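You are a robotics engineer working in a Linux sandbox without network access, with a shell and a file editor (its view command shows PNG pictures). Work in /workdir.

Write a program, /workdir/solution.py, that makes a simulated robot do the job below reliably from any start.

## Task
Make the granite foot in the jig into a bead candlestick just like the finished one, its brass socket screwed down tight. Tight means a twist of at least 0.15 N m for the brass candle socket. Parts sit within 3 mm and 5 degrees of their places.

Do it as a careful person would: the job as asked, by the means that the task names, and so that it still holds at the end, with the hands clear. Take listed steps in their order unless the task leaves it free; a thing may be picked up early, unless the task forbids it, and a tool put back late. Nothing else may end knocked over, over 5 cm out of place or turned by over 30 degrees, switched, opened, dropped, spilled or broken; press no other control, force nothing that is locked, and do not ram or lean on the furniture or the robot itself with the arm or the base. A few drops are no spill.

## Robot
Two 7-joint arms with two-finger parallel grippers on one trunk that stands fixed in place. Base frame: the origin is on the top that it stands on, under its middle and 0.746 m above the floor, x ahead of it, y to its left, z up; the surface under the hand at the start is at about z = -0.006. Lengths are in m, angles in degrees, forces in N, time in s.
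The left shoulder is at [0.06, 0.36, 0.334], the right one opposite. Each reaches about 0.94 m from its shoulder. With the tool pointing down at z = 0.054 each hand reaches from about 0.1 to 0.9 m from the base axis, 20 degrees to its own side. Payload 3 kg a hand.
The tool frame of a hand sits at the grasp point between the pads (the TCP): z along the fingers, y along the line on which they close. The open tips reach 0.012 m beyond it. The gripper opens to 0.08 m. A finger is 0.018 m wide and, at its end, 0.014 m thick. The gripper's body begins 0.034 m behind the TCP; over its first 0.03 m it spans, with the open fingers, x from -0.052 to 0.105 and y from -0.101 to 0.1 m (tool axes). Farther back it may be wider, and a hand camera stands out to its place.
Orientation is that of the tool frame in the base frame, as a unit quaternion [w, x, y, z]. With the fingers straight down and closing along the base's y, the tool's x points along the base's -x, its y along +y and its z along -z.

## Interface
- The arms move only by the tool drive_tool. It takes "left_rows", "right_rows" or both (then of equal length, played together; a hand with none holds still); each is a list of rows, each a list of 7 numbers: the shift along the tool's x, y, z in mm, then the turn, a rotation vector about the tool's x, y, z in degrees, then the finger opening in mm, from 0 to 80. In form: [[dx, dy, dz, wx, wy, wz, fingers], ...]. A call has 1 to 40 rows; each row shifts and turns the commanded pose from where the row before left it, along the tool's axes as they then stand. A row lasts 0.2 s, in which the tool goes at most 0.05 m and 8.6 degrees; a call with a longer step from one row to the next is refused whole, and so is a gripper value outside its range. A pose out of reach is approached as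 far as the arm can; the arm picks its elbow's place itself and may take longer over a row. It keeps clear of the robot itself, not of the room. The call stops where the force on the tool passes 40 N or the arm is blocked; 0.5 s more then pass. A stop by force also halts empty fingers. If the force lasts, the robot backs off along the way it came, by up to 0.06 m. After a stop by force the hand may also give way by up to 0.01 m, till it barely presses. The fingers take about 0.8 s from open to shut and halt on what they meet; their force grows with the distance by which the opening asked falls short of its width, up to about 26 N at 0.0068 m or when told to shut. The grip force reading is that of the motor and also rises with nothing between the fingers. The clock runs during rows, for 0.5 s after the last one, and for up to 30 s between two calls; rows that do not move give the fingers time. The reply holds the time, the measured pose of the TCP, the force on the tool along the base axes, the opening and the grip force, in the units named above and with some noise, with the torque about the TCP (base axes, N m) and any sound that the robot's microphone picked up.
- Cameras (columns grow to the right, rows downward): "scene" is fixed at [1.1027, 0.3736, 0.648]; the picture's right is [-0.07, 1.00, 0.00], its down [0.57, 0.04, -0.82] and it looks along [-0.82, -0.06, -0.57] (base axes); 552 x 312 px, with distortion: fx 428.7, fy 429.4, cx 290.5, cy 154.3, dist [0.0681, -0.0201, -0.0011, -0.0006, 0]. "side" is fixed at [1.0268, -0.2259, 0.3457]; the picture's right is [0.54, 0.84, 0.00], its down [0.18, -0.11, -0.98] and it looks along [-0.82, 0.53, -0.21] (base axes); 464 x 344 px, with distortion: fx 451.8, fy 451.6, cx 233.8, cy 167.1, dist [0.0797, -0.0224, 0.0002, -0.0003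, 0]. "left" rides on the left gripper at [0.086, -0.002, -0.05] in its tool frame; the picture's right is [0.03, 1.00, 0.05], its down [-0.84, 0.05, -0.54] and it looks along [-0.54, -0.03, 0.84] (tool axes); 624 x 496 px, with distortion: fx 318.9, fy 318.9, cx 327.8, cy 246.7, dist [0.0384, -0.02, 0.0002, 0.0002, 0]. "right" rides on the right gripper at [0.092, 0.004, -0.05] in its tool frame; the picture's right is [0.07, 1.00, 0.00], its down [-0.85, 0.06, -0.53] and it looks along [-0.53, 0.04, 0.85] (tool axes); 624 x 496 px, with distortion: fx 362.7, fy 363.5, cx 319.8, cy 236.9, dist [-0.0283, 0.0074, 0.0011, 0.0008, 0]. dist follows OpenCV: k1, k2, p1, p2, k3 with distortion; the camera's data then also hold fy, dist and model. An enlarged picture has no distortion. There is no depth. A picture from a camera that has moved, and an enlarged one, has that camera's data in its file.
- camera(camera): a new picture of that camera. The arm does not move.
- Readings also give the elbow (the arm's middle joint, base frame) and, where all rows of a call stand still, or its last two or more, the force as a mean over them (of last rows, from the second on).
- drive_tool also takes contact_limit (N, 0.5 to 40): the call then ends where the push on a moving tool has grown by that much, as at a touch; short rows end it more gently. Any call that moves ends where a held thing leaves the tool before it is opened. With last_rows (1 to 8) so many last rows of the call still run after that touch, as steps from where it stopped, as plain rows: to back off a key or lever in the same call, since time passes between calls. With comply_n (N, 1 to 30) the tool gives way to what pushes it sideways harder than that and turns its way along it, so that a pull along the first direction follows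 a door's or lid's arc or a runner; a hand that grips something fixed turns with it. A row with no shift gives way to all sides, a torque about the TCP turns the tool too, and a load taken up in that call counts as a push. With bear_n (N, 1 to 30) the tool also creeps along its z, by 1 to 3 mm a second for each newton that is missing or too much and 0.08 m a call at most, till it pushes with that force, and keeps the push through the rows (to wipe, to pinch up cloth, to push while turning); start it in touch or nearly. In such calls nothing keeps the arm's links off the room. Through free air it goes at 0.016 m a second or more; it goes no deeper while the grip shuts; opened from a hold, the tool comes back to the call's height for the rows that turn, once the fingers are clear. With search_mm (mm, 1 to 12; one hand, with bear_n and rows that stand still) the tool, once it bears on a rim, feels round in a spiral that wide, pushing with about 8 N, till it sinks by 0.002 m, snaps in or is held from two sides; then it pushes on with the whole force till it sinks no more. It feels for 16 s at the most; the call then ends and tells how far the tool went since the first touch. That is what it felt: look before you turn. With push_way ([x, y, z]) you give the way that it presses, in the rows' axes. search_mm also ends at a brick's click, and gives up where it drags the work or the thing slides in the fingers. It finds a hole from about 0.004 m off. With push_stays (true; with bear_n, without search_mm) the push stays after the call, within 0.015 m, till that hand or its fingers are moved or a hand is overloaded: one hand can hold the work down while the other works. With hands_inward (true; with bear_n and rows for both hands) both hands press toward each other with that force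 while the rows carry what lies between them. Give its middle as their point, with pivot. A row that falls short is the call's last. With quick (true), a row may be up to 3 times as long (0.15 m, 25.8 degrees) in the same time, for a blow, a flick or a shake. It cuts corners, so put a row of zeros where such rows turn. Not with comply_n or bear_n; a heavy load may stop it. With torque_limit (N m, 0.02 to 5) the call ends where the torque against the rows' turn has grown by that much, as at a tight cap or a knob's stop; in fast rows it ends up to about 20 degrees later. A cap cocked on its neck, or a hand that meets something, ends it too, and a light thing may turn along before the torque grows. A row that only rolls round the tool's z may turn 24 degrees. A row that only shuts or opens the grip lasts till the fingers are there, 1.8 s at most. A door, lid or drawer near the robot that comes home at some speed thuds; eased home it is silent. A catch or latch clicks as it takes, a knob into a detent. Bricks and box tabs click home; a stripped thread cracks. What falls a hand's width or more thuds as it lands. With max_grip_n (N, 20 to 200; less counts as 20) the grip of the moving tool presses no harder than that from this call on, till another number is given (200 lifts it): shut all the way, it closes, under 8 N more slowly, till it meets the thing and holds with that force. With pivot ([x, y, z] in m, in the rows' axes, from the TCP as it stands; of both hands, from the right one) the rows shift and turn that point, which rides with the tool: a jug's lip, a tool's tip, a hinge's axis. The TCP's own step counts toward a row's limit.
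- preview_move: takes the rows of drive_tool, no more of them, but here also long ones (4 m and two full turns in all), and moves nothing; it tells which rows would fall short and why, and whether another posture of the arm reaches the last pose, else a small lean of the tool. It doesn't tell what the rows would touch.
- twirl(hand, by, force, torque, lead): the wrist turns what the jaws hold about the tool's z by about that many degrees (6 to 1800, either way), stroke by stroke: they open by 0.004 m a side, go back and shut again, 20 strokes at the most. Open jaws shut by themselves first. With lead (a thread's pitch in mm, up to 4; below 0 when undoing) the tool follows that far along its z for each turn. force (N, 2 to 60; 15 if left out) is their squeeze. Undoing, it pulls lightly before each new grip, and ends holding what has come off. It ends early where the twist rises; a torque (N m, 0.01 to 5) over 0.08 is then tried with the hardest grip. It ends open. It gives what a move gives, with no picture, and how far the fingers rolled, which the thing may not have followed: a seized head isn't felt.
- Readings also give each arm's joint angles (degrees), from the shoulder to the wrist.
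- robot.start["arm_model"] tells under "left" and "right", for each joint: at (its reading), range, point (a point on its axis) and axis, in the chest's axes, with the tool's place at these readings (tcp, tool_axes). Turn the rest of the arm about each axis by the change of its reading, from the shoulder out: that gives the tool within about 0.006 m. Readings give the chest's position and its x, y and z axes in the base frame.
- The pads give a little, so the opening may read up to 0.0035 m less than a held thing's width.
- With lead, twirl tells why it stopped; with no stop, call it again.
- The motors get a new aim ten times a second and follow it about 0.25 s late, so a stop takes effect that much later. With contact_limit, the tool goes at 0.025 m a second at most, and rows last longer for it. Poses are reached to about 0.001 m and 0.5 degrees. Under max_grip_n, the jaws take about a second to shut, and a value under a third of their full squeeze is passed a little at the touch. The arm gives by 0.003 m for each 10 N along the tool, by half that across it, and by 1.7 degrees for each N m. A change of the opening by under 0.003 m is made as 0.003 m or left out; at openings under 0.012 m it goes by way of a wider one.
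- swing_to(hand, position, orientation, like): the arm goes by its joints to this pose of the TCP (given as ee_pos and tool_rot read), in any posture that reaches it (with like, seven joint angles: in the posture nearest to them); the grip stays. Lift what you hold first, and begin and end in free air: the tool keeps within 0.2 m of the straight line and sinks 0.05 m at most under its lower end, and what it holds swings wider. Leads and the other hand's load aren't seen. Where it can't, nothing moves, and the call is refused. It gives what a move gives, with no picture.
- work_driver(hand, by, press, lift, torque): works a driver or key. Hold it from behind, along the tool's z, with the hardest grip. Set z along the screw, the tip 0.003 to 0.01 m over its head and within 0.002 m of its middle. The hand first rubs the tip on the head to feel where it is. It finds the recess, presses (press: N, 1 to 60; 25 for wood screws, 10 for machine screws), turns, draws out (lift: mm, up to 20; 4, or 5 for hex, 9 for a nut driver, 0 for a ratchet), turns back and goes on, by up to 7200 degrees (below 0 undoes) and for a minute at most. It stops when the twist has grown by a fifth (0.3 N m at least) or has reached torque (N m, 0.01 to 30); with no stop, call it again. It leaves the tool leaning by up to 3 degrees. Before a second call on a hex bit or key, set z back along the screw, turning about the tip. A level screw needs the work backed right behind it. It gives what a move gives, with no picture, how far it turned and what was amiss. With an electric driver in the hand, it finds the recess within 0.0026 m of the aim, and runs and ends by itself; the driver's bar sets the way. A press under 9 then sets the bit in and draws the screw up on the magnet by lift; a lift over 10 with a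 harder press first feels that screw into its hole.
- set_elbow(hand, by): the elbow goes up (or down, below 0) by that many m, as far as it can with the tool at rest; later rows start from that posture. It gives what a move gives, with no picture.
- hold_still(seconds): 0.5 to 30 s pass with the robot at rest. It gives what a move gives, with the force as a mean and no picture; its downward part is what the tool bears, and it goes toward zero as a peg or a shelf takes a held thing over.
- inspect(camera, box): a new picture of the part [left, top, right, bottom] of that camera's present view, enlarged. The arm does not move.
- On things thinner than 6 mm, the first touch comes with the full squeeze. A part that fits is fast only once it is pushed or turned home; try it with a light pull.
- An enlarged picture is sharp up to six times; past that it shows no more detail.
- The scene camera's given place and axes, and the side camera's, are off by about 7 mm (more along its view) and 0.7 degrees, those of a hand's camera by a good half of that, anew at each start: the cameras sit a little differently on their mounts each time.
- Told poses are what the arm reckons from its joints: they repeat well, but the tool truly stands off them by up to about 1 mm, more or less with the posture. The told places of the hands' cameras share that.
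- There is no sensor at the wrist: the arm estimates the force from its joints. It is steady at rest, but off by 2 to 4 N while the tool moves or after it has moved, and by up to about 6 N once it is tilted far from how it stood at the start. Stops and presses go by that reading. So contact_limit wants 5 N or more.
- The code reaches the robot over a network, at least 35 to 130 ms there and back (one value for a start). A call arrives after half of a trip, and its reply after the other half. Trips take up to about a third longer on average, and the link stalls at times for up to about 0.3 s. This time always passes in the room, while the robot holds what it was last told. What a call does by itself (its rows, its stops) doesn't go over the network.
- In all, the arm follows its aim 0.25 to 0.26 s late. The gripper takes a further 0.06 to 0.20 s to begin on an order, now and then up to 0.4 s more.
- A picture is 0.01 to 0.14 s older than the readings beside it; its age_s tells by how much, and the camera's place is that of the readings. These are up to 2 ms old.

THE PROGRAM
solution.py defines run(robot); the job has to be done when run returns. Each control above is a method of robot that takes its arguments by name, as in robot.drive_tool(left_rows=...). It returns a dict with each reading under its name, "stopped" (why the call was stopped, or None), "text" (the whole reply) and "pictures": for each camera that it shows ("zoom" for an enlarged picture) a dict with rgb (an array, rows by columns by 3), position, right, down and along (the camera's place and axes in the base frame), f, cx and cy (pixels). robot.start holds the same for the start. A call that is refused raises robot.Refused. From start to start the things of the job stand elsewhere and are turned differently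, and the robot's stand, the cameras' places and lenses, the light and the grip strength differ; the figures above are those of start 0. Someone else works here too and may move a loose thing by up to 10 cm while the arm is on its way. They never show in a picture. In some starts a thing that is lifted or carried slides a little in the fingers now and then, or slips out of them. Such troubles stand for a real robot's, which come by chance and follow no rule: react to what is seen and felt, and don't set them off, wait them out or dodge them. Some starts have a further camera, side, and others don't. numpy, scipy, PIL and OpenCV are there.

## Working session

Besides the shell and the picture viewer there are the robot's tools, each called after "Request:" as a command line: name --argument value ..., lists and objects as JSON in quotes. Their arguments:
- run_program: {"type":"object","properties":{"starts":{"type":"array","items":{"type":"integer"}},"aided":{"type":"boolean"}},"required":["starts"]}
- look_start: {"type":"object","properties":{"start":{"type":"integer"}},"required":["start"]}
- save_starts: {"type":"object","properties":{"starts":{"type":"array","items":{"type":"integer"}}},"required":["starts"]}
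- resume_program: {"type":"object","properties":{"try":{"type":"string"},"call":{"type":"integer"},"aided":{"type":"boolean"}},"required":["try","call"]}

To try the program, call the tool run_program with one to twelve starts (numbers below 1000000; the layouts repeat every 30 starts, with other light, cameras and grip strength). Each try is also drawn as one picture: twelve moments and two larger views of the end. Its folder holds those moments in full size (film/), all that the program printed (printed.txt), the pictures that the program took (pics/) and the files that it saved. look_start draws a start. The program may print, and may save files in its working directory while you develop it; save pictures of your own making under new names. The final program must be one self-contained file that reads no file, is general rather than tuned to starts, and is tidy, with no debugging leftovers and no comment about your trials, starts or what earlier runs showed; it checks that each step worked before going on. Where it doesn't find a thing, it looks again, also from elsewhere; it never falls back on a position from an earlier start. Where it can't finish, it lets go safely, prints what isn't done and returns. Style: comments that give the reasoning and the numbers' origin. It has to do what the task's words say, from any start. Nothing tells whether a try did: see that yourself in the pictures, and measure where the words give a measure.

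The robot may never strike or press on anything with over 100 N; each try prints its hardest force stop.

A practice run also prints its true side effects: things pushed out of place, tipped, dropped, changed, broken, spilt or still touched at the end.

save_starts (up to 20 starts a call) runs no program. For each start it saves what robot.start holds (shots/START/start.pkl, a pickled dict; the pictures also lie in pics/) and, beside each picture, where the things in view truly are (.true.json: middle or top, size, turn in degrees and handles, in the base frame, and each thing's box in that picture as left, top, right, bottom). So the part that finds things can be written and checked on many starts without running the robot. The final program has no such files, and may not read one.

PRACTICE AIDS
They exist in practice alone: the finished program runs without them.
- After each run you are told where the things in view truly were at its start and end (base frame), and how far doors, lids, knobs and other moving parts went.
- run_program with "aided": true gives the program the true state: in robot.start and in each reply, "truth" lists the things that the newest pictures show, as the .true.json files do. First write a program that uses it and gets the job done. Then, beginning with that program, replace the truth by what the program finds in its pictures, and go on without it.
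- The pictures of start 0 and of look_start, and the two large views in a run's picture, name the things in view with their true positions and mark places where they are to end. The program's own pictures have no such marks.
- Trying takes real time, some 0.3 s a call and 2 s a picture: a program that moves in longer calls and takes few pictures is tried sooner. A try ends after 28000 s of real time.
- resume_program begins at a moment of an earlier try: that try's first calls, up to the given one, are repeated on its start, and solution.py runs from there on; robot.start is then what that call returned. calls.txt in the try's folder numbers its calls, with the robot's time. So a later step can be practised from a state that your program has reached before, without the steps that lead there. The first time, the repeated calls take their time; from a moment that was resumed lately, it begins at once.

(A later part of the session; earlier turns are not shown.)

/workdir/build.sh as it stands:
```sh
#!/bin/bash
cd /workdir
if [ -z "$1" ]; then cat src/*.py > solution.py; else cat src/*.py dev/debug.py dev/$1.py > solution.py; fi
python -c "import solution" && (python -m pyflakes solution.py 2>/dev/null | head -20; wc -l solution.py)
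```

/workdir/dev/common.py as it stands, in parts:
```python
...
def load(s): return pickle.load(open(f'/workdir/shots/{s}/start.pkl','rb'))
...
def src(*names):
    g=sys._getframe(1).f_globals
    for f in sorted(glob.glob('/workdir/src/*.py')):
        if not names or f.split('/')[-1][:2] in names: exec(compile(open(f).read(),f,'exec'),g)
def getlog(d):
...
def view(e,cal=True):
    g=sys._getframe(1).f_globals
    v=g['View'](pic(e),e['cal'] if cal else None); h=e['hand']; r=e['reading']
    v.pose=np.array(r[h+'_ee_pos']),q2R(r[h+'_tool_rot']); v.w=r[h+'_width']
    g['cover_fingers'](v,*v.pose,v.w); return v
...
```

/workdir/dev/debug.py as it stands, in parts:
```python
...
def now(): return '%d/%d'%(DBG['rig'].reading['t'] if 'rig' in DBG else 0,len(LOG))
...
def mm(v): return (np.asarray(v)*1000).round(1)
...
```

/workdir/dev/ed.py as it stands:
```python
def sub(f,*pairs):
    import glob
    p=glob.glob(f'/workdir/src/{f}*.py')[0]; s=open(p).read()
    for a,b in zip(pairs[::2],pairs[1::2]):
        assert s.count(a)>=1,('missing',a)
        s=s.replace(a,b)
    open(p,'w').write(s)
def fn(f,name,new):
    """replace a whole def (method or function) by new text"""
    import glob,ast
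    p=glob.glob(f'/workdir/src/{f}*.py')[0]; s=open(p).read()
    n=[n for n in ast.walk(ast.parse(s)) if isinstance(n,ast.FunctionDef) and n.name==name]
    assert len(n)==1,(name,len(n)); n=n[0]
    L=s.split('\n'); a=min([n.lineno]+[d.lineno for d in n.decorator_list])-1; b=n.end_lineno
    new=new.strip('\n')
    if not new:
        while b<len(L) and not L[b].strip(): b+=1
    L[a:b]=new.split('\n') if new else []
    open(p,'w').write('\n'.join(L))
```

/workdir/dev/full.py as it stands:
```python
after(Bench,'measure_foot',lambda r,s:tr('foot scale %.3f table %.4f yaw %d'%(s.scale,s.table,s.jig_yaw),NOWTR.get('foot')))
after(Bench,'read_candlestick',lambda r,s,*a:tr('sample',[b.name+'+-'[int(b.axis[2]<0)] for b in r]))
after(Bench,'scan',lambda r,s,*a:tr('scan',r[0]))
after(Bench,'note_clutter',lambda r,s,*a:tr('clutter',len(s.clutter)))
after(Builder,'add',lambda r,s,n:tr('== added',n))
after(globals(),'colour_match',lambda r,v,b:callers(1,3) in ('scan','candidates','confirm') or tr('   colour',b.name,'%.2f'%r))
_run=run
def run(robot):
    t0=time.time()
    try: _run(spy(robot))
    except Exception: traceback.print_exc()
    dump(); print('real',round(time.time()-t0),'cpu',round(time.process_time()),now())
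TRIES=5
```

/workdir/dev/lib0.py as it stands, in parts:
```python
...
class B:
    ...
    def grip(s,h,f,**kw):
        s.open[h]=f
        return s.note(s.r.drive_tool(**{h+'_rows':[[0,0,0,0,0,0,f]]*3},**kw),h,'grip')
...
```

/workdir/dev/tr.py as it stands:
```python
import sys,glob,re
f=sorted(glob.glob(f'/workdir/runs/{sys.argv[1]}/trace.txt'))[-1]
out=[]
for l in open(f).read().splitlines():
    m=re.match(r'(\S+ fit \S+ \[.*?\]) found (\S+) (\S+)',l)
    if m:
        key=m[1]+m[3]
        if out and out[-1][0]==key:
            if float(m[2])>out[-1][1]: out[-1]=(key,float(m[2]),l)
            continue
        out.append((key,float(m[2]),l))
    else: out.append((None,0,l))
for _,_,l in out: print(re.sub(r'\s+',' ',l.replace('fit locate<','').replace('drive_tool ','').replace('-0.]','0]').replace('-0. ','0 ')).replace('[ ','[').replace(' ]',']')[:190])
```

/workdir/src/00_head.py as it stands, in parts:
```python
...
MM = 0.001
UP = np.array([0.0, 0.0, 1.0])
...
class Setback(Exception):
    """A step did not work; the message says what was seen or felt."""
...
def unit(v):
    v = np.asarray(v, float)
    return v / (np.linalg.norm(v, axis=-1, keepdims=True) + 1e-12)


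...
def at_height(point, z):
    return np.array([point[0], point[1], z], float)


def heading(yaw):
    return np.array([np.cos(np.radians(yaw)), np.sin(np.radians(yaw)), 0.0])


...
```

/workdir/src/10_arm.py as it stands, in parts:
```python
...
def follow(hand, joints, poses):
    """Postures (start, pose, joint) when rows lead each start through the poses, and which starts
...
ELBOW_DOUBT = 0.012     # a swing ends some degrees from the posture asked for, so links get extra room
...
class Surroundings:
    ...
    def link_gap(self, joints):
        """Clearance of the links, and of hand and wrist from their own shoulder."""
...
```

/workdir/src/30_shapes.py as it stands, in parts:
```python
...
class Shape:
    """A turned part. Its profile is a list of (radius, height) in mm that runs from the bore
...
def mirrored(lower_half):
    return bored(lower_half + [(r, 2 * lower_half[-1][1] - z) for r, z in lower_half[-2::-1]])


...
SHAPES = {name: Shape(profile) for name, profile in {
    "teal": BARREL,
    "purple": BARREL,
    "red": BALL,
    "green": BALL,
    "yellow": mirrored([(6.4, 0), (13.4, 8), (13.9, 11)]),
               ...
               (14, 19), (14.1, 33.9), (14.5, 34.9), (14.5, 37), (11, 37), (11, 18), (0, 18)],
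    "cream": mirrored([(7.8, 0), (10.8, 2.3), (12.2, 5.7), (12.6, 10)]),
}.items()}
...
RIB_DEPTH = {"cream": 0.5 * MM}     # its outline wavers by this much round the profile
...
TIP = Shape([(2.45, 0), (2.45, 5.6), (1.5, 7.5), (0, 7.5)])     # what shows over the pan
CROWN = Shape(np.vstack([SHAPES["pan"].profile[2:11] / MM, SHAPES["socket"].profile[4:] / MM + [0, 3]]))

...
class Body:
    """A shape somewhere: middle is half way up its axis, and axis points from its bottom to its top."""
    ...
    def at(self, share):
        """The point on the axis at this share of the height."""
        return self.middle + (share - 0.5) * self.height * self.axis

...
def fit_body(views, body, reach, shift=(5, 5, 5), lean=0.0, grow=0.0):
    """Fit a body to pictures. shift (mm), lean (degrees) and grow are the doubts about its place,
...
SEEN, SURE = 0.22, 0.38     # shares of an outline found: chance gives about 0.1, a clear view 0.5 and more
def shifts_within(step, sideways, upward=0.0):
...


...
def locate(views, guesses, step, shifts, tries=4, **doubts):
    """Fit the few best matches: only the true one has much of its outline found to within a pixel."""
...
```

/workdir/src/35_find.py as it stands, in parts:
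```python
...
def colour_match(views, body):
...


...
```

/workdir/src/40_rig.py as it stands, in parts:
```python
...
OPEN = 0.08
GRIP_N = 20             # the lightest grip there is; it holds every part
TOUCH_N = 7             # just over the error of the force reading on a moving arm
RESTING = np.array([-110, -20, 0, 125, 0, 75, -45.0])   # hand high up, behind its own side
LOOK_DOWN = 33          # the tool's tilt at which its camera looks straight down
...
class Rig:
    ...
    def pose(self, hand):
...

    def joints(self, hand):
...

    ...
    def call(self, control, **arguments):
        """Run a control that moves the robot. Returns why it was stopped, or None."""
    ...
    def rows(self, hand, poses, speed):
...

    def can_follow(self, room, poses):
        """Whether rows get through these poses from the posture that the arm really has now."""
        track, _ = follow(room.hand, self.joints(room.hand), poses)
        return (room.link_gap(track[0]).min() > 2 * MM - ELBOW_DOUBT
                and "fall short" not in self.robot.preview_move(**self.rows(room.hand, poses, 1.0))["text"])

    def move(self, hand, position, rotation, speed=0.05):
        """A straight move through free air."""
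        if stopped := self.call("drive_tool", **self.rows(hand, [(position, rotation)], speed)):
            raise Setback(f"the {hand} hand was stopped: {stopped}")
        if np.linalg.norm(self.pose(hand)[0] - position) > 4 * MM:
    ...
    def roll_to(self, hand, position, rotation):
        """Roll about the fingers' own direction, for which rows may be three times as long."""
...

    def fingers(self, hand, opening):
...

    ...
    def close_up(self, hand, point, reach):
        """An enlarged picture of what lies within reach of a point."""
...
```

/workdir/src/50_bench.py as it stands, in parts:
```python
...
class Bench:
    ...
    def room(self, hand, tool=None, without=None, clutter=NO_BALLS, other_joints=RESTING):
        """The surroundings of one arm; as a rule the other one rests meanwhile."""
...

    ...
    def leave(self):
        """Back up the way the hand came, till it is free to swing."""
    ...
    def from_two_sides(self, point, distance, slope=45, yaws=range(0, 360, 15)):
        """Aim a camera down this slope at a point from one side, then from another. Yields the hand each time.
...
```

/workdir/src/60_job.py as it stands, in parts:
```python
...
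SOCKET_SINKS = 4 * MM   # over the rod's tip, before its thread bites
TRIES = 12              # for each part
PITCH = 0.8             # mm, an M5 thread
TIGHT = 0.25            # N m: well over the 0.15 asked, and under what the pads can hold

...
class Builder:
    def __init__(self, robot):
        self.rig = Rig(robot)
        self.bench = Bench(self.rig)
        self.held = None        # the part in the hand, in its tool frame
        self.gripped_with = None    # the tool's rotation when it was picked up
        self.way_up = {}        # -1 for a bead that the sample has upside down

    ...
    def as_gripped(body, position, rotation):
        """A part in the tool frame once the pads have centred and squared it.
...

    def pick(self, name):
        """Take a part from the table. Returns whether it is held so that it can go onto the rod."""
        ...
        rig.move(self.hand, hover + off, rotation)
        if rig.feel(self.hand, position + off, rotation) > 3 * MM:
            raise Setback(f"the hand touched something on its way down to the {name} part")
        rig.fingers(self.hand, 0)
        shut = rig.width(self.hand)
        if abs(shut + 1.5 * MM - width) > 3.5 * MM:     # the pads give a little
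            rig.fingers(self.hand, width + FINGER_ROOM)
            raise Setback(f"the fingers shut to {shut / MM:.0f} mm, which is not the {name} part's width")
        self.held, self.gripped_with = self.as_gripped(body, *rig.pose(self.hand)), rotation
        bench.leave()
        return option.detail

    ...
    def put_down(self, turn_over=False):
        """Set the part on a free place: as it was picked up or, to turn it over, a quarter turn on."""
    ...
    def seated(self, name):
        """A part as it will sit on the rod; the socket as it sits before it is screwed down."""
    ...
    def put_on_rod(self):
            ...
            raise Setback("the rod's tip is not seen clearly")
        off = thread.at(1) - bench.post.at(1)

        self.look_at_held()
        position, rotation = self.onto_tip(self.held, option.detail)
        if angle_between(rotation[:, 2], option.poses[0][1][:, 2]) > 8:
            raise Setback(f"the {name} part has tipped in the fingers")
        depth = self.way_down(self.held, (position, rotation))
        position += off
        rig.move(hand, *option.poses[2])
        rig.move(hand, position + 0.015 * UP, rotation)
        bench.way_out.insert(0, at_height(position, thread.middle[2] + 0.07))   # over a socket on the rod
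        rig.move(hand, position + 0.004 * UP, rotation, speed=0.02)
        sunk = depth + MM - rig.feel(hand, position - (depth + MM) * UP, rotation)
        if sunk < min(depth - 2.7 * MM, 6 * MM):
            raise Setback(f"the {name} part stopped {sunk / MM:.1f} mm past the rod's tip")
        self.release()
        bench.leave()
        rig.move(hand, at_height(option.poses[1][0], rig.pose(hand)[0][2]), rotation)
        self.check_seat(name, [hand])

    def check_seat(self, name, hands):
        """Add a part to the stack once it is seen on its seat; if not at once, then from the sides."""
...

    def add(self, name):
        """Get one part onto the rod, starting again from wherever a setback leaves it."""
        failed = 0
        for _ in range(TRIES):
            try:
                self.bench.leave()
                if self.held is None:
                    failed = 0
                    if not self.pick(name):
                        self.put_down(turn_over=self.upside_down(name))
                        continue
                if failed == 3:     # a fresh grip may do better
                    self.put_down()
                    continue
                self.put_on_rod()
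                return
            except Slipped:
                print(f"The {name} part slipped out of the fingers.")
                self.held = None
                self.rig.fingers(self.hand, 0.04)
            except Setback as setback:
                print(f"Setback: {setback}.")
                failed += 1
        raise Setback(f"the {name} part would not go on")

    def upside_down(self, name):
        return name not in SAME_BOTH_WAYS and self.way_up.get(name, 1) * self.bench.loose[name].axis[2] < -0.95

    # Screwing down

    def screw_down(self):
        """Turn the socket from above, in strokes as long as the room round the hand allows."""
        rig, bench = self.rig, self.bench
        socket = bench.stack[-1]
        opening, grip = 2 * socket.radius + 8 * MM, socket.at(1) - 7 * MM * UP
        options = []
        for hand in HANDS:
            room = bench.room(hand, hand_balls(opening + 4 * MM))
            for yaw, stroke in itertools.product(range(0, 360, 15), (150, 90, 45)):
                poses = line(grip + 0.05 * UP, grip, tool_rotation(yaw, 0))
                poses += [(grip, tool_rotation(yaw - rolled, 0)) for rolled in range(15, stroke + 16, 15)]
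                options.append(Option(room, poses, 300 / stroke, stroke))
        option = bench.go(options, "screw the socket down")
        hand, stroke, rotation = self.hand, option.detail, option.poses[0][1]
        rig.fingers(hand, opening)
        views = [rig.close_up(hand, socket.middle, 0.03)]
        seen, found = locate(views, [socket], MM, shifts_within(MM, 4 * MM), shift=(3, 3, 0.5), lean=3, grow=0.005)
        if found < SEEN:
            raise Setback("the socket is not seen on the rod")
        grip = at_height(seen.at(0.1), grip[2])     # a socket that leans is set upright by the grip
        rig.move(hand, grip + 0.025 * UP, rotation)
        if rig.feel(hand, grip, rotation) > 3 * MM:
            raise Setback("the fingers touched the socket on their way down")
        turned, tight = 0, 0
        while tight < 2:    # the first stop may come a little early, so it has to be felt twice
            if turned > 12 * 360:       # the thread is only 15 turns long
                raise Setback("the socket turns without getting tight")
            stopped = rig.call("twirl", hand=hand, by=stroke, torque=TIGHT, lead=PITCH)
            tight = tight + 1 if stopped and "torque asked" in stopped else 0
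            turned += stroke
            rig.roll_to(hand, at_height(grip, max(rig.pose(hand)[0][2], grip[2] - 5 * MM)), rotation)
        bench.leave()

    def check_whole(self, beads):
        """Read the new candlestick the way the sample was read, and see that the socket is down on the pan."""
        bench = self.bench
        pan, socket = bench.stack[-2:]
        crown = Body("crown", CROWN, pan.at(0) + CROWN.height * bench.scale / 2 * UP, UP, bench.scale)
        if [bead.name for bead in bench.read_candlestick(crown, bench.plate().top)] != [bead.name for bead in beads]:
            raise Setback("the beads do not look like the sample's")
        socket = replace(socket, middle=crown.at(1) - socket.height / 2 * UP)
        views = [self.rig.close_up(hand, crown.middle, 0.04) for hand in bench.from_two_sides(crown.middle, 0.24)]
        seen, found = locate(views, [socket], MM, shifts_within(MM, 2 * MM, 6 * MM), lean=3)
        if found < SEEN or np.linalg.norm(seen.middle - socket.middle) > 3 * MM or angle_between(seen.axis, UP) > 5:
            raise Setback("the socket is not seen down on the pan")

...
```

View /workdir/view/a.png

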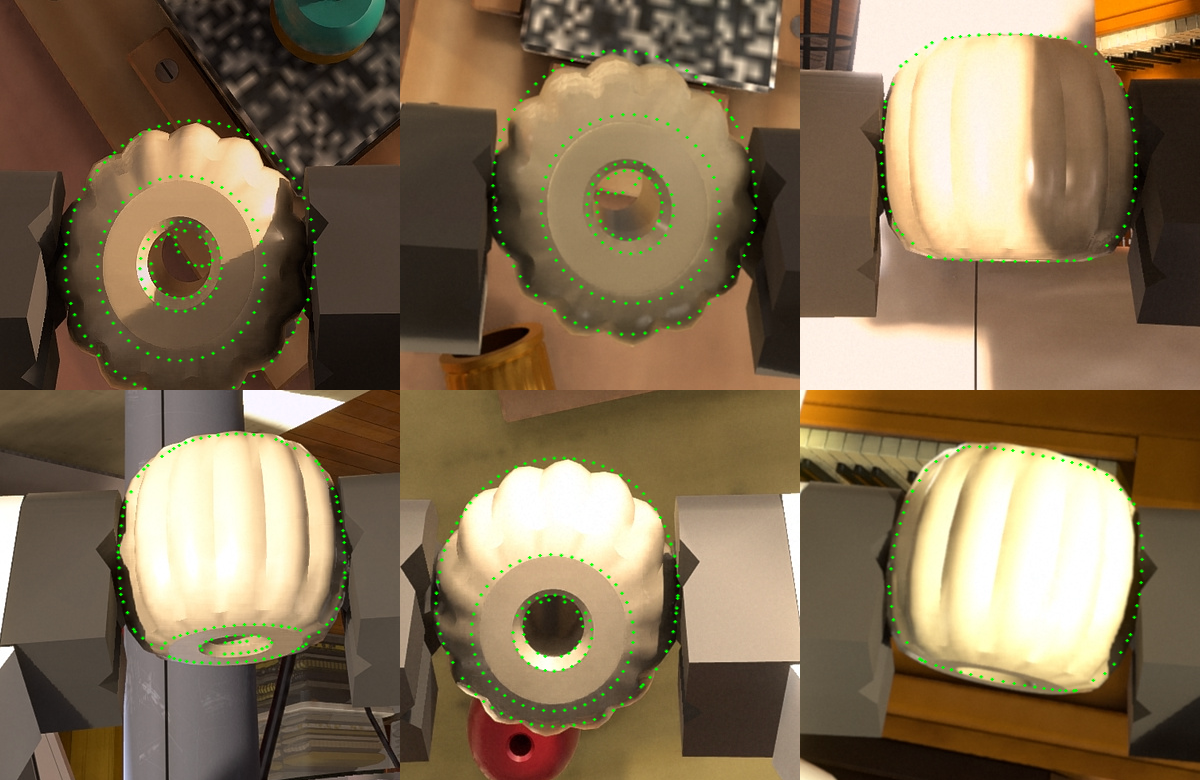

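```bash
cd /workdir/dev && cat > t.py <<'E'
from common import *
src()
np.set_printoptions(suppress=True,legacy='1.25',linewidth=200)
C=pickle.load(open('cream.pkl','rb'))
V=[]
for c in C: V.append(view(c[1]))
def test(prof,last=.4,show=True):
    sh=Shape(mirrored(prof)); RIB_DEPTH['cream']=last*MM; out=[]
    for v,(run,e,f,sc,terr) in zip(V,C):
        b=Body('cream',sh,f[3],f[4],e['truth']['foot']['size'][2]/.1573)
        b,fo=fit_body([v],b,0.8*MM,shift=(2,2,2),lean=4,grow=0.003)
        err=b.middle-e['truth']['cream']['centre']-terr; out.append((err@unit(b.middle-v.eye)*1e3,np.hypot(*err[:2])*1e3,fo))
    o=np.array(out)
    if show: print(prof,last,'\n  ',o[:,0].round(1),'%.1f±%.1f'%(o[:,0].mean(),o[:,0].std()),'xy',np.sort(o[:,1])[-3:].round(1),'found %.2f min %.2f'%(o[:,2].mean(),o[:,2].min()))
    return np.sqrt((o[:,0]**2).mean())/20-o[:,2].mean()
Z=[0,.5,2.3,5.7,10]; r=np.array([7.4,9,10.8,12.1,12.5])
P=lambda r:[(round(a,2),z) for a,z in zip(r,Z)]
best=test(P(r))
for it in range(3):
    for i in range(5):
        for d in (.2,-.2):
            q=r.copy(); q[i]+=d; s=test(P(q),show=False)
            if s<best: best,r=s,q; break
test(P(r)); test(P(r),.3); test(P(r),.5)
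for z in (.6,.9): test([(7.4,0),(7.7,z),(9.2,z+.1)]+P(r)[2:])
E
time python t.py
```

```text
[(7.4, 0), (9.0, 0.5), (10.8, 2.3), (12.1, 5.7), (12.5, 10)] 0.4 
   [-0.6  0.9  6.8 -0.4 -0.9 -0.7 -2.1 -0.3 -0.5  0.8 -0.8 -4.6] -0.2±2.5 xy [2.  2.  4.6] found 0.63 min 0.40
[(7.8, 0), (9.4, 0.5), (11.0, 2.3), (12.1, 5.7), (12.3, 10)] 0.4 
   [-0.3  0.4  4.2 -0.9  0.2 -0.2 -1.1 -0.5 -0.1  1.3 -0.  -3.9] -0.1±1.8 xy [1.5 2.1 3.9] found 0.63 min 0.42
[(7.8, 0), (9.4, 0.5), (11.0, 2.3), (12.1, 5.7), (12.3, 10)] 0.3 
   [-0.6 -0.3  3.6 -1.7 -0.  -0.4 -1.2 -1.1 -0.4  1.  -0.4 -4.2] -0.5±1.7 xy [1.4 2.2 4.1] found 0.60 min 0.38
[(7.8, 0), (9.4, 0.5), (11.0, 2.3), (12.1, 5.7), (12.3, 10)] 0.5 
   [-0.1  0.7  4.6 -0.3  0.4 -0.1 -1.1 -0.2  0.1  1.4  0.2 -3.9] 0.1±1.8 xy [1.6 2.1 3.9] found 0.66 min 0.46
[(7.4, 0), (7.7, 0.6), (9.2, 0.7), (11.0, 2.3), (12.1, 5.7), (12.3, 10)] 0.4 
   [ 1.6  3.1  5.   2.3  1.  -1.8 -2.8  2.4  2.3 -0.7 -1.8 -4.6] 0.5±2.7 xy [2.1 2.6 4.4] found 0.50 min 0.38
[(7.4, 0), (7.7, 0.9), (9.2, 1.0), (11.0, 2.3), (12.1, 5.7), (12.3, 10)] 0.4 
   [ 1.2  3.7  5.   2.4  1.3 -1.8 -3.2  2.3  2.5 -0.8 -1.9 -6.2] 0.4±3.1 xy [2.1 3.1 6.1] found 0.42 min 0.32
real	0m5.274s
user	0m5.243s
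sys	0m0.087s
```

```bash
cd /workdir/dev && cat > t2.py <<'E'
from common import *
src()
np.set_printoptions(suppress=True,legacy='1.25',linewidth=200)
C=[]
for run in sorted(glob.glob('/workdir/runs/02[34]_start*')):
    run=run.split('/')[-1]; D=getlog(run); L=D['log']; F=D['fits']
    keys=sorted({tuple(f[0]) for f in F if f[1]=='cream'})
    n=0
    for k in keys:
        e=L[k[0]]
        if e['tag'].startswith('look_at_held'): continue
        f=max([f for f in F if tuple(f[0])==k and f[1]=='cream'],key=lambda f:f[-1])
        ok=np.linalg.norm(f[3]-e['truth']['cream']['centre'])<0.008 if 'cream' in e['truth'] else False
        n+=not ok
        if ok or n<6:
            vs=[]
            for i in k: vs.append(view(L[i]))
            C.append((ok,e['tag'][:5],vs,f))
for prof,last in [([(7.8, 0), (10.8, 2.3), (12.2, 5.7), (12.6, 10)],.5),([(7.7,0),(9.3,0.5),(11,2.3),(12.1,5.7),(12.4,10)],.5),([(7.7,0),(9.3,0.5),(11,2.3),(12.1,5.7),(12.4,10)],.4)]:
    sh=Shape(mirrored(prof)); RIB_DEPTH['cream']=last*MM
    o=[(ok,tag,fit_body(vs,Body('cream',sh,f[3],f[4],f[5]),MM,shift=(5,5,0),lean=3,grow=.005)[1]) for ok,tag,vs,f in C]
    for key in [(True,'confi'),(True,'check'),(False,'confi')]:
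        print(key,(np.sort([x[2] for x in o if x[:2]==key])*100).round().astype(int))
E
python t2.py
```

```text
(True, 'confi') [30 33 33 34 37 39 39 40 41 41 41 42 42 42 43 43 43 43 44 44 45 45 45 45 46 46 46 46 46 47 48 48 51 52 55 56 65 66 73]
(True, 'check') [ 0 20 30 32 32 32 32 35 42 52 54 55 55 57 58]
(False, 'confi') [15 15 19 20 21 21 22 22 23 24 25 27 27 27 28 29]
(True, 'confi') [40 40 41 42 45 47 47 47 47 47 48 49 49 49 49 50 50 50 50 51 51 51 51 52 52 52 53 53 53 54 54 57 59 62 64 66 70 72 76]
(True, 'check') [ 0 18 29 31 32 32 34 36 41 57 60 61 62 63 63]
(False, 'confi') [13 16 20 20 20 20 21 22 23 23 24 24 24 25 29 33]
(True, 'confi') [35 37 38 38 39 42 43 43 44 44 45 46 46 46 47 47 47 47 47 47 47 47 48 48 49 49 50 50 50 52 53 54 56 58 61 63 67 71 73]
(True, 'check') [ 0 25 26 28 29 30 32 34 38 55 57 59 60 60 60]
(False, 'confi') [13 14 18 18 19 19 19 19 20 20 21 21 22 23 24 30]
```

```bash
cd /workdir/dev && cat > moved.py <<'E'
from common import *
for run in sorted(glob.glob('/workdir/runs/'+sys.argv[1])):
    run=run.split('/')[-1]
    try: L=getlog(run)['log']
    except Exception: continue
    last={}; out=[]
    for i,e in enumerate(L):
        for k,t in e['truth'].items():
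            c=np.array(t['centre'])
            if k in last and 'letter' not in k and np.linalg.norm(c-last[k])>0.004 and abs(c[2]-last[k][2])<0.01: out.append('%s %dmm@%d(%s)'%(k,np.linalg.norm(c-last[k])*1e3,e['t'],e['tag'][:14]))
            last[k]=c
    print(run,out)
E
python moved.py '02*_start*'
```

```text
020_start30 ['teal 49mm@210(put_on_rod<add)', 'cream 49mm@251(put_on_rod<add)', 'red 49mm@297(put_on_rod<add)', 'red 8mm@299(look_at_held<p)', 'red 47mm@331(put_on_rod<add)']
020_start34 ['teal 49mm@233(put_on_rod<add)', 'cream 49mm@275(put_on_rod<add)', 'red 60mm@305(confirm<pick)', 'red 50mm@331(put_on_rod<add)', 'yellow 49mm@372(put_on_rod<add)', 'blue 50mm@429(put_on_rod<add)']
020_start41 ['teal 49mm@167(put_on_rod<add)']
020_start50 ['teal 50mm@164(put_on_rod<add)', 'cream 50mm@214(put_on_rod<add)', 'red 50mm@265(put_on_rod<add)', 'yellow 50mm@306(put_on_rod<add)', 'blue 49mm@342(put_on_rod<add)', 'pan 50mm@378(put_on_rod<add)', 'socket 50mm@453(put_on_rod<add)', 'socket 76mm@463(check_seat<put)', 'socket 4mm@656(check_whole)']
021_start11 []
021_start13 []
021_start16 []
021_start17 []
021_start18 []
021_start2 []
021_start21 []
021_start23 []
021_start25 []
021_start29 []
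021_start4 []
021_start6 []
023_start32 ['teal 50mm@169(put_on_rod<add)', 'cream 50mm@247(put_on_rod<add)', 'red 51mm@321(put_on_rod<add)', 'yellow 51mm@372(put_on_rod<add)', 'blue 50mm@439(put_on_rod<add)', 'pan 50mm@489(put_on_rod<add)', 'socket 50mm@556(put_on_rod<add)', 'socket 50mm@569(put_on_rod<add)', 'socket 50mm@571(put_on_rod<add)', 'socket 50mm@583(put_on_rod<add)', 'socket 50mm@585(put_on_rod<add)']
023_start34 []
023_start41 ['teal 50mm@171(put_on_rod<add)', 'cream 50mm@247(put_on_rod<add)', 'red 50mm@327(put_on_rod<add)', 'yellow 50mm@430(put_on_rod<add)', 'blue 50mm@500(put_on_rod<add)', 'pan 88mm@538(confirm<pick)', 'pan 51mm@576(put_on_rod<add)', 'socket 49mm@628(put_on_rod<add)', 'socket 4mm@835(read_candlesti)']
023_start47 ['teal 50mm@156(put_on_rod<add)', 'cream 50mm@216(put_on_rod<add)', 'red 50mm@287(put_on_rod<add)', 'yellow 47mm@350(put_on_rod<add)', 'blue 48mm@400(put_on_rod<add)', 'pan 50mm@450(put_on_rod<add)', 'socket 50mm@498(put_on_rod<add)', 'socket 5mm@723(read_candlesti)']
024_start30 ['teal 49mm@213(put_on_rod<add)', 'cream 50mm@308(put_on_rod<add)', 'red 50mm@382(put_on_rod<add)', 'yellow 50mm@438(put_on_rod<add)']
024_start32 ['teal 50mm@171(put_on_rod<add)', 'cream 50mm@255(put_on_rod<add)', 'red 50mm@319(put_on_rod<add)', 'yellow 50mm@376(put_on_rod<add)', 'blue 50mm@446(put_on_rod<add)', 'pan 49mm@496(put_on_rod<add)', 'socket 50mm@566(put_on_rod<add)', 'socket 6mm@808(read_candlesti)']
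024_start34 ['teal 48mm@280(put_on_rod<add)', 'cream 50mm@354(put_on_rod<add)', 'red 69mm@401(confirm<pick)', 'red 50mm@443(put_on_rod<add)', 'yellow 50mm@500(put_on_rod<add)', 'blue 50mm@578(put_on_rod<add)', 'pan 49mm@700(put_on_rod<add)', 'socket 50mm@797(put_on_rod<add)', 'socket 4mm@1021(read_candlesti)']
024_start43 ['teal 56mm@175(quarters<scan)', 'teal 50mm@220(put_on_rod<add)', 'cream 50mm@288(put_on_rod<add)', 'red 49mm@338(put_on_rod<add)', 'yellow 49mm@409(put_on_rod<add)', 'blue 48mm@463(put_on_rod<add)', 'pan 50mm@534(put_on_rod<add)', 'socket 48mm@632(put_on_rod<add)', 'socket 4mm@995(read_candlesti)']
024_start48 ['teal 49mm@169(put_on_rod<add)', 'cream 50mm@254(put_on_rod<add)', 'red 51mm@312(put_on_rod<add)', 'yellow 50mm@371(put_on_rod<add)', 'blue 50mm@445(put_on_rod<add)', 'pan 50mm@598(put_on_rod<add)', 'socket 50mm@787(put_on_rod<add)']
024_start51 ['teal 49mm@190(put_on_rod<add)', 'cream 49mm@251(put_on_rod<add)', 'red 49mm@319(put_on_rod<add)', 'yellow 74mm@356(confirm<pick)', 'yellow 50mm@392(put_on_rod<add)', 'blue 47mm@444(put_on_rod<add)', 'pan 49mm@494(put_on_rod<add)', 'socket 23mm@581(quarters<scan)', 'socket 50mm@613(put_on_rod<add)', 'socket 4mm@811(read_candlesti)']
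024_start55 []
024_start59 ['teal 49mm@153(put_on_rod<add)', 'cream 50mm@233(put_on_rod<add)', 'cream 56mm@246(put_on_rod<add)', 'cream 50mm@248(put_on_rod<add)', 'cream 72mm@251(put_on_rod<add)', 'cream 49mm@252(put_on_rod<add)', 'red 50mm@330(put_on_rod<add)', 'yellow 49mm@383(put_on_rod<add)', 'blue 49mm@429(put_on_rod<add)', 'pan 51mm@479(put_on_rod<add)', 'socket 49mm@543(put_on_rod<add)', 'socket 73mm@556(check_seat<put)', 'socket 6mm@794(read_candlesti)']
```

```bash
cd /workdir/dev && python - <<'E'
from ed import *
sub('30','mirrored([(7.8, 0), (10.8, 2.3), (12.2, 5.7), (12.6, 10)])','mirrored([(7.7, 0), (9.3, 0.5), (11, 2.3), (12.1, 5.7), (12.4, 10)])')
fn('60','check_seat','''
    def is_seated(self, name, hands):
        """Whether these hands' cameras see a part on its seat; a bead more or less would be 20 mm."""
        seat = self.seated(name)
        views = [self.rig.close_up(hand, seat.middle, seat.radius + 0.018) for hand in hands]
        body, found = locate(views, [seat], MM, shifts_within(MM, 2 * MM, 5 * MM), lean=2)
        return found > SEEN and colour_match(views, body) > 0.35 and np.linalg.norm(body.middle - seat.middle) < 7 * MM
''')
fn('60','add','''
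    def add(self, name):
        """Get one part onto the rod, going on from wherever a setback leaves it."""
        bench, seat = self.bench, self.seated(name)
        offers = 0      # how often it has been taken to the rod since it last lay on the table
        for _ in range(STEPS):
            try:
                bench.leave()
                if self.held is None:
                    if offers and self.is_seated(name, bench.from_two_sides(seat.middle, 0.24)):
                        break
                    offers = 0 if self.pick(name) else OFFERS
                elif offers == OFFERS:      # this grip will not do
                    self.put_down(turn_over=self.upside_down(name))
                    offers = 0
                else:
                    offers += 1
                    self.put_on_rod()
                    if self.is_seated(name, [self.hand]):
                        break
            except Slipped:
                print(f"The {name} part slipped out of the fingers.")
                self.held = None
                self.rig.fingers(self.hand, 0.04)
            except Setback as setback:
                print(f"Setback: {setback}.")
        else:
            raise Setback(f"the {name} part would not go on")
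        del bench.loose[name]
        bench.stack.append(seat)
''')
sub('60','''TRIES = 12              # for each part
''','''STEPS = 24              # at most, for one part; with no setback it takes two or three
OFFERS = 5              # to the rod at most, in one grip
''','''        self.check_seat(name, [hand])
''','','''        position += off
''','''        # One picture tells a part's distance less well than its direction. So after
        # a stop on the bore's rim, the next aims lie a little nearer and a little further.
        position += off + (0, -1.5, 1.5)[self.stops % 3] * MM * heading(option.detail)
''','''            raise Setback(f"the {name} part stopped''','''            self.stops += 1
            raise Setback(f"the {name} part stopped''',
'''        self.way_up = {}        # -1''','''        self.stops = 0          # how often it has stopped on the rod's tip
        self.way_up = {}        # -1''',
'''        self.held, self.gripped_with = self.as_gripped(body, *rig.pose(self.hand)), rotation
''','''        self.held, self.gripped_with, self.stops = self.as_gripped(body, *rig.pose(self.hand)), rotation, 0
''','''            rig.roll_to(hand, at_height(grip, max(rig.pose(hand)[0][2], grip[2] - 5 * MM)), rotation)
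''','''            sunk = min(grip[2] - rig.pose(hand)[0][2], socket.at(0)[2] - lowest)
            socket.middle, grip = socket.middle - sunk * UP, grip - sunk * UP
            rig.roll_to(hand, grip, rotation)
''','''        socket = bench.stack[-1]
        opening,''','''        pan, socket = bench.stack[-2:]
        lowest = pan.at(0)[2] + PAN_FLOOR * bench.scale
        opening,''')
sub('30','''CROWN = Shape(np.vstack([SHAPES["pan"].profile[2:11] / MM, SHAPES["socket"].profile[4:] / MM + [0, 3]]))''','''PAN_FLOOR = 3 * MM          # its thickness under the socket
CROWN = Shape(np.vstack([SHAPES["pan"].profile[2:11], SHAPES["socket"].profile[4:] + [0, PAN_FLOOR]]) / MM)''')
E
sed -i 's/^TRIES=5/STEPS=10/' full.py; grep -n "preview_move" ../src/*.py; grep -h "preview" ../runs/024_start*/calls.txt | awk '{print NF}' | sort -n | tail -2; grep -h preview ../runs/024_start34/calls.txt | tail -2 | cut -c1-200; python tr.py 024_start43 | grep -A40 "went screw" | cut -c1-200
```

```text
../src/40_rig.py:123:                and "fall short" not in self.robot.preview_move(**self.rows(room.hand, poses, 1.0))["text"])
4
4
413 795.7 s preview_move
432 828.2 s preview_move
652/148 went screw the socket down left cost 5.4 tilt 0 150 [71. -13. 3. 150. 1. 43. -17.] gap 2.5 
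653/148 fingers<screw_down at [178.3 -43.4 229.6] w 35.5 g 0.0 F [-1.2, -1.9, -0.4] 
653/149 screw_down [148] found 0.66 socket at [177.2 -42.9 169.2] axis [0. 0 1.] s 0.946 err [-0.8 0.1 0.2]
656/149 feel<screw_down at [177.4 -42.7 179.2] w 35.5 g 0.1 F [-1.2, -2.1, 0.1] 
664/149 twirl screw_down<persist at [177.7 -42.8 178.9] w 42.1 g 0.0 F [-2.3, -0.8, -0.2] 150.0 (2, np.float64(-166.9))
675/149 twirl screw_down<persist at [177.3 -42.5 179.6] w 42.1 g 0.1 F [-0.5, -0.4, 0.1] 150.0 (2, np.float64(-168.5))
686/149 twirl screw_down<persist at [177.8 -42.8 180.1] w 41.3 g 0.1 F [-2.3, -1.2, -0.2] 150.0 (2, np.float64(-168.7))
697/149 twirl screw_down<persist at [177. -42.6 180.3] w 41.3 g 0.1 F [-1.4, -3.1, -1.0] 150.0 (2, np.float64(-168.9))
708/149 twirl screw_down<persist at [178. -43.3 180.6] w 41.7 g 0.1 F [0.2, -1.4, 1.5] 150.0 (2, np.float64(-168.9))
718/149 twirl screw_down<persist at [178. -42.8 180.7] w 41.3 g 0.0 F [-1.4, -0.1, -0.7] 150.0 (2, np.float64(-169.2))
729/149 twirl screw_down<persist at [177.8 -42.4 180.8] w 41.3 g 0.1 F [-0.4, -1.2, -1.4] 150.0 (2, np.float64(-169.2))
740/149 twirl screw_down<persist at [177.9 -42.2 180.2] w 41.7 g 0.0 F [-1.0, -1.1, 0.0] 150.0 (2, np.float64(-169.2))
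751/149 twirl screw_down<persist at [178.1 -42.4 179.9] w 41.3 g 0.0 F [-0.1, -1.6, -0.2] 150.0 (2, np.float64(-170.0))
762/149 twirl screw_down<persist at [178. -42.4 179.3] w 41.3 g 0.1 F [0.5, -1.0, -1.9] 150.0 (2, np.float64(-169.1))
772/149 twirl screw_down<persist at [177.9 -42.7 179.6] w 41.7 g 0.0 F [-1.2, -1.2, 0.4] 150.0 (2, np.float64(-169.5))
784/149 twirl screw_down<persist at [177.7 -43.2 178.8] w 41.3 g 0.0 F [-1.8, -0.8, -0.7] 150.0 (2, np.float64(-170.5))
794/149 twirl screw_down<persist at [178.3 -43. 178.6] w 41.3 g 0.0 F [0.2, -1.9, 0.2] 150.0 (2, np.float64(-169.8))
815/149 twirl screw_down<persist at [177.6 -41.3 177.3] w 41.3 g 0.2 F [-0.8, -1.2, 0.6] 150.0 (3, np.float64(-174.6))
828/149 twirl screw_down<persist at [182.9 -44.7 177.8] w 41.7 g 0.1 F [-2.1, -1.3, -1.1] 150.0 (2, np.float64(-169.8))
840/149 twirl screw_down<persist at [177.7 -42. 177.6] w 41.7 g 0.0 F [-0.7, -1.9, -1.1] 150.0 (2, np.float64(-169.7))
852/149 twirl screw_down<persist at [179. -43.6 176.8] w 41.3 g 0.1 F [-0.7, -1.7, -0.5] 150.0 (2, np.float64(-170.0))
865/149 twirl screw_down<persist at [178.5 -42.9 176.8] w 41.3 g 0.1 F [-2.2, -1.7, -0.2] 150.0 (2, np.float64(-170.0))
877/149 twirl screw_down<persist at [176.8 -42.1 177.3] w 41.3 g 0.2 F [-0.6, -1.2, 0.5] 150.0 (2, np.float64(-169.2))
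891/149 twirl screw_down<persist at [178. -42.3 176.9] w 41.3 g 0.1 F [-1.3, -1.7, 1.7] 150.0 (2, np.float64(-169.6))
908/149 twirl screw_down<persist at [177.5 -43.6 176.6] w 41.3 g 0.1 F [-1.0, -1.9, -1.2] the twist at the wrist rose to the torque asked for 39.0 (2, np.float64(-65.4))
920/149 twirl screw_down<persist at [177.7 -41.7 177.7] w 41.3 g 0.1 F [-1.1, -1.5, -0.9] 150.0 (2, np.float64(-169.5))
934/149 twirl screw_down<persist at [177.6 -41.6 177.3] w 41.3 g 0.0 F [-0.6, -2.5, 0.6] 150.0 (2, np.float64(-169.8))
956/149 twirl screw_down<persist at [178.6 -43.7 176.7] w 41.3 g 0.1 F [-1.2, -0.7, -0.6] 150.0 (3, np.float64(-127.8))
972/149 twirl screw_down<persist at [178. -43.6 176.] w 41.7 g 0.1 F [-0.1, -0.8, -1.0] the twist at the wrist rose to the torque asked for 23.0 (2, np.float64(-44.8))
987/149 twirl screw_down<persist at [178.5 -42.8 175.4] w 41.7 g 0.1 F [-0.9, -1.3, -2.2] the twist at the wrist rose to the torque asked for 23.0 (2, np.float64(-46.2))
995/149 went look from the side left cost 0.7 tilt -30 165 [48. 14. 3. 117. 17. 75. -152.] gap 45.0 
997/150 went look from the side left cost 1.2 tilt -30 225 [45. -21. -3. 161. 40. 49. -122.] gap 45.0 
997/151 sample ['teal+', 'cream+', 'red+', 'yellow+', 'blue+']
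1001/151 went look from the side left cost 0.4 tilt -12 225 [61. -31. -1. 156. 14. 52. -83.] gap 45.0 
1004/152 went look from the side left cost 1.0 tilt -12 150 [82. -6. -19. 129. 5. 66. -149.] gap 45.0 
1004/153 check_whole [151, 152] found 0.68 socket at [178.9 -42.3 166.] axis [0. 0 1.] s 0.941 err [0.9 0.7 1.]
```

```bash
cd /workdir && cat > dev/tw.py <<'E'
import sys,glob,re
for f in sorted(glob.glob(f'/workdir/runs/{sys.argv[1]}/trace.txt')):
    L=open(f).read().splitlines(); o=[]
    g=[float(re.search(r' g (\S+)',l)[1]) for l in L if 'fingers<pick' in l]; g=[x for x in g if x>5]
    sc=[l.split()[3] for l in L if 'foot scale' in l]
    for l in L:
        m=re.search(r'twirl .*\] (.*?)\s*([\d.]+) \((\d)',l)
        if m: o.append(('T%d'%float(m[2]) if m[1].strip() else '')+{'2':'.','3':'3'}.get(m[3],m[3]))
    if o: print(f.split('/')[-2],sc[0],'g%.1f'%(sum(g)/len(g)),''.join(o))
E
python dev/tw.py '0*'
```

```text
020_start50 0.977 g18.8 .............T47.T2.
023_start41 0.996 g18.0 .............T923T2.
023_start47 1.065 g20.1 ..............T2.T1.
024_start32 1.041 g18.1 ................T17.T2.
024_start34 0.986 g18.8 ..............T44.T2.
024_start43 0.941 g18.2 .............3......T39...3T23.T23.
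024_start48 0.923 g18.6 ...........T1263T2.
024_start51 0.916 g17.4 ............T1083T2.
024_start59 0.964 g18.4 .................T47.T2.
```

```bash
cd /workdir/dev && python - <<'E'
from ed import *
fn('40','fingers','''
    def fingers(self, hand, opening, limit=GRIP_N):
        self.opening[hand] = min(opening, OPEN)
        self.call("drive_tool", max_grip_n=limit, **{f"{hand}_rows": [[0] * 6 + [float(self.opening[hand] / MM)]] * 2})
''')
fn('40','can_follow','''
    def can_follow(self, room, poses):
        """Whether rows get through these poses from the posture that the arm really has now."""
        track, _ = follow(room.hand, self.joints(room.hand), poses)
        try:
            preview = self.robot.preview_move(**self.rows(room.hand, poses, 1.0))
        except self.robot.Refused:
            return False
        return "fall short" not in preview["text"] and room.link_gap(track[0]).min() > 2 * MM - ELBOW_DOUBT
''')
sub('40','''GRIP_N = 20             # the lightest grip there is; it holds every part
''','''GRIP_N = 20             # the lightest grip there is; it holds every part
NO_LIMIT = 200          # lifts that limit
''')
sub('60','''        rig.fingers(hand, opening)
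        views''','''        rig.fingers(hand, opening, NO_LIMIT)
        views''','''            stopped = rig.call("twirl", hand=hand, by=stroke, torque=TIGHT, lead=PITCH)
''','''            # It is down after 5 to 8 turns. From then on it is the pads that slip, so less is asked of them.
            torque = float(np.interp(turned, (8 * 360, 11 * 360), TIGHT))
            stopped = rig.call("twirl", hand=hand, by=stroke, torque=torque, lead=PITCH)
''','''            sunk = min(grip[2] - rig.pose(hand)[0][2], socket.at(0)[2] - lowest)
''','''            sunk = min(stroke / 360 * PITCH * MM, socket.at(0)[2] - lowest)
''','''TIGHT = 0.25            # N m: well over the 0.15 asked, and under what the pads can hold''','''TIGHT = (0.25, 0.18)    # N m, wanted and least: over the 0.15 asked by more than the reading's error''',
'''            if turned > 12 * 360:       # the thread is only 15 turns long''','''            if turned > 13 * 360:''')
E
cd .. && ./build.sh full
```

```text
2062 solution.py
```

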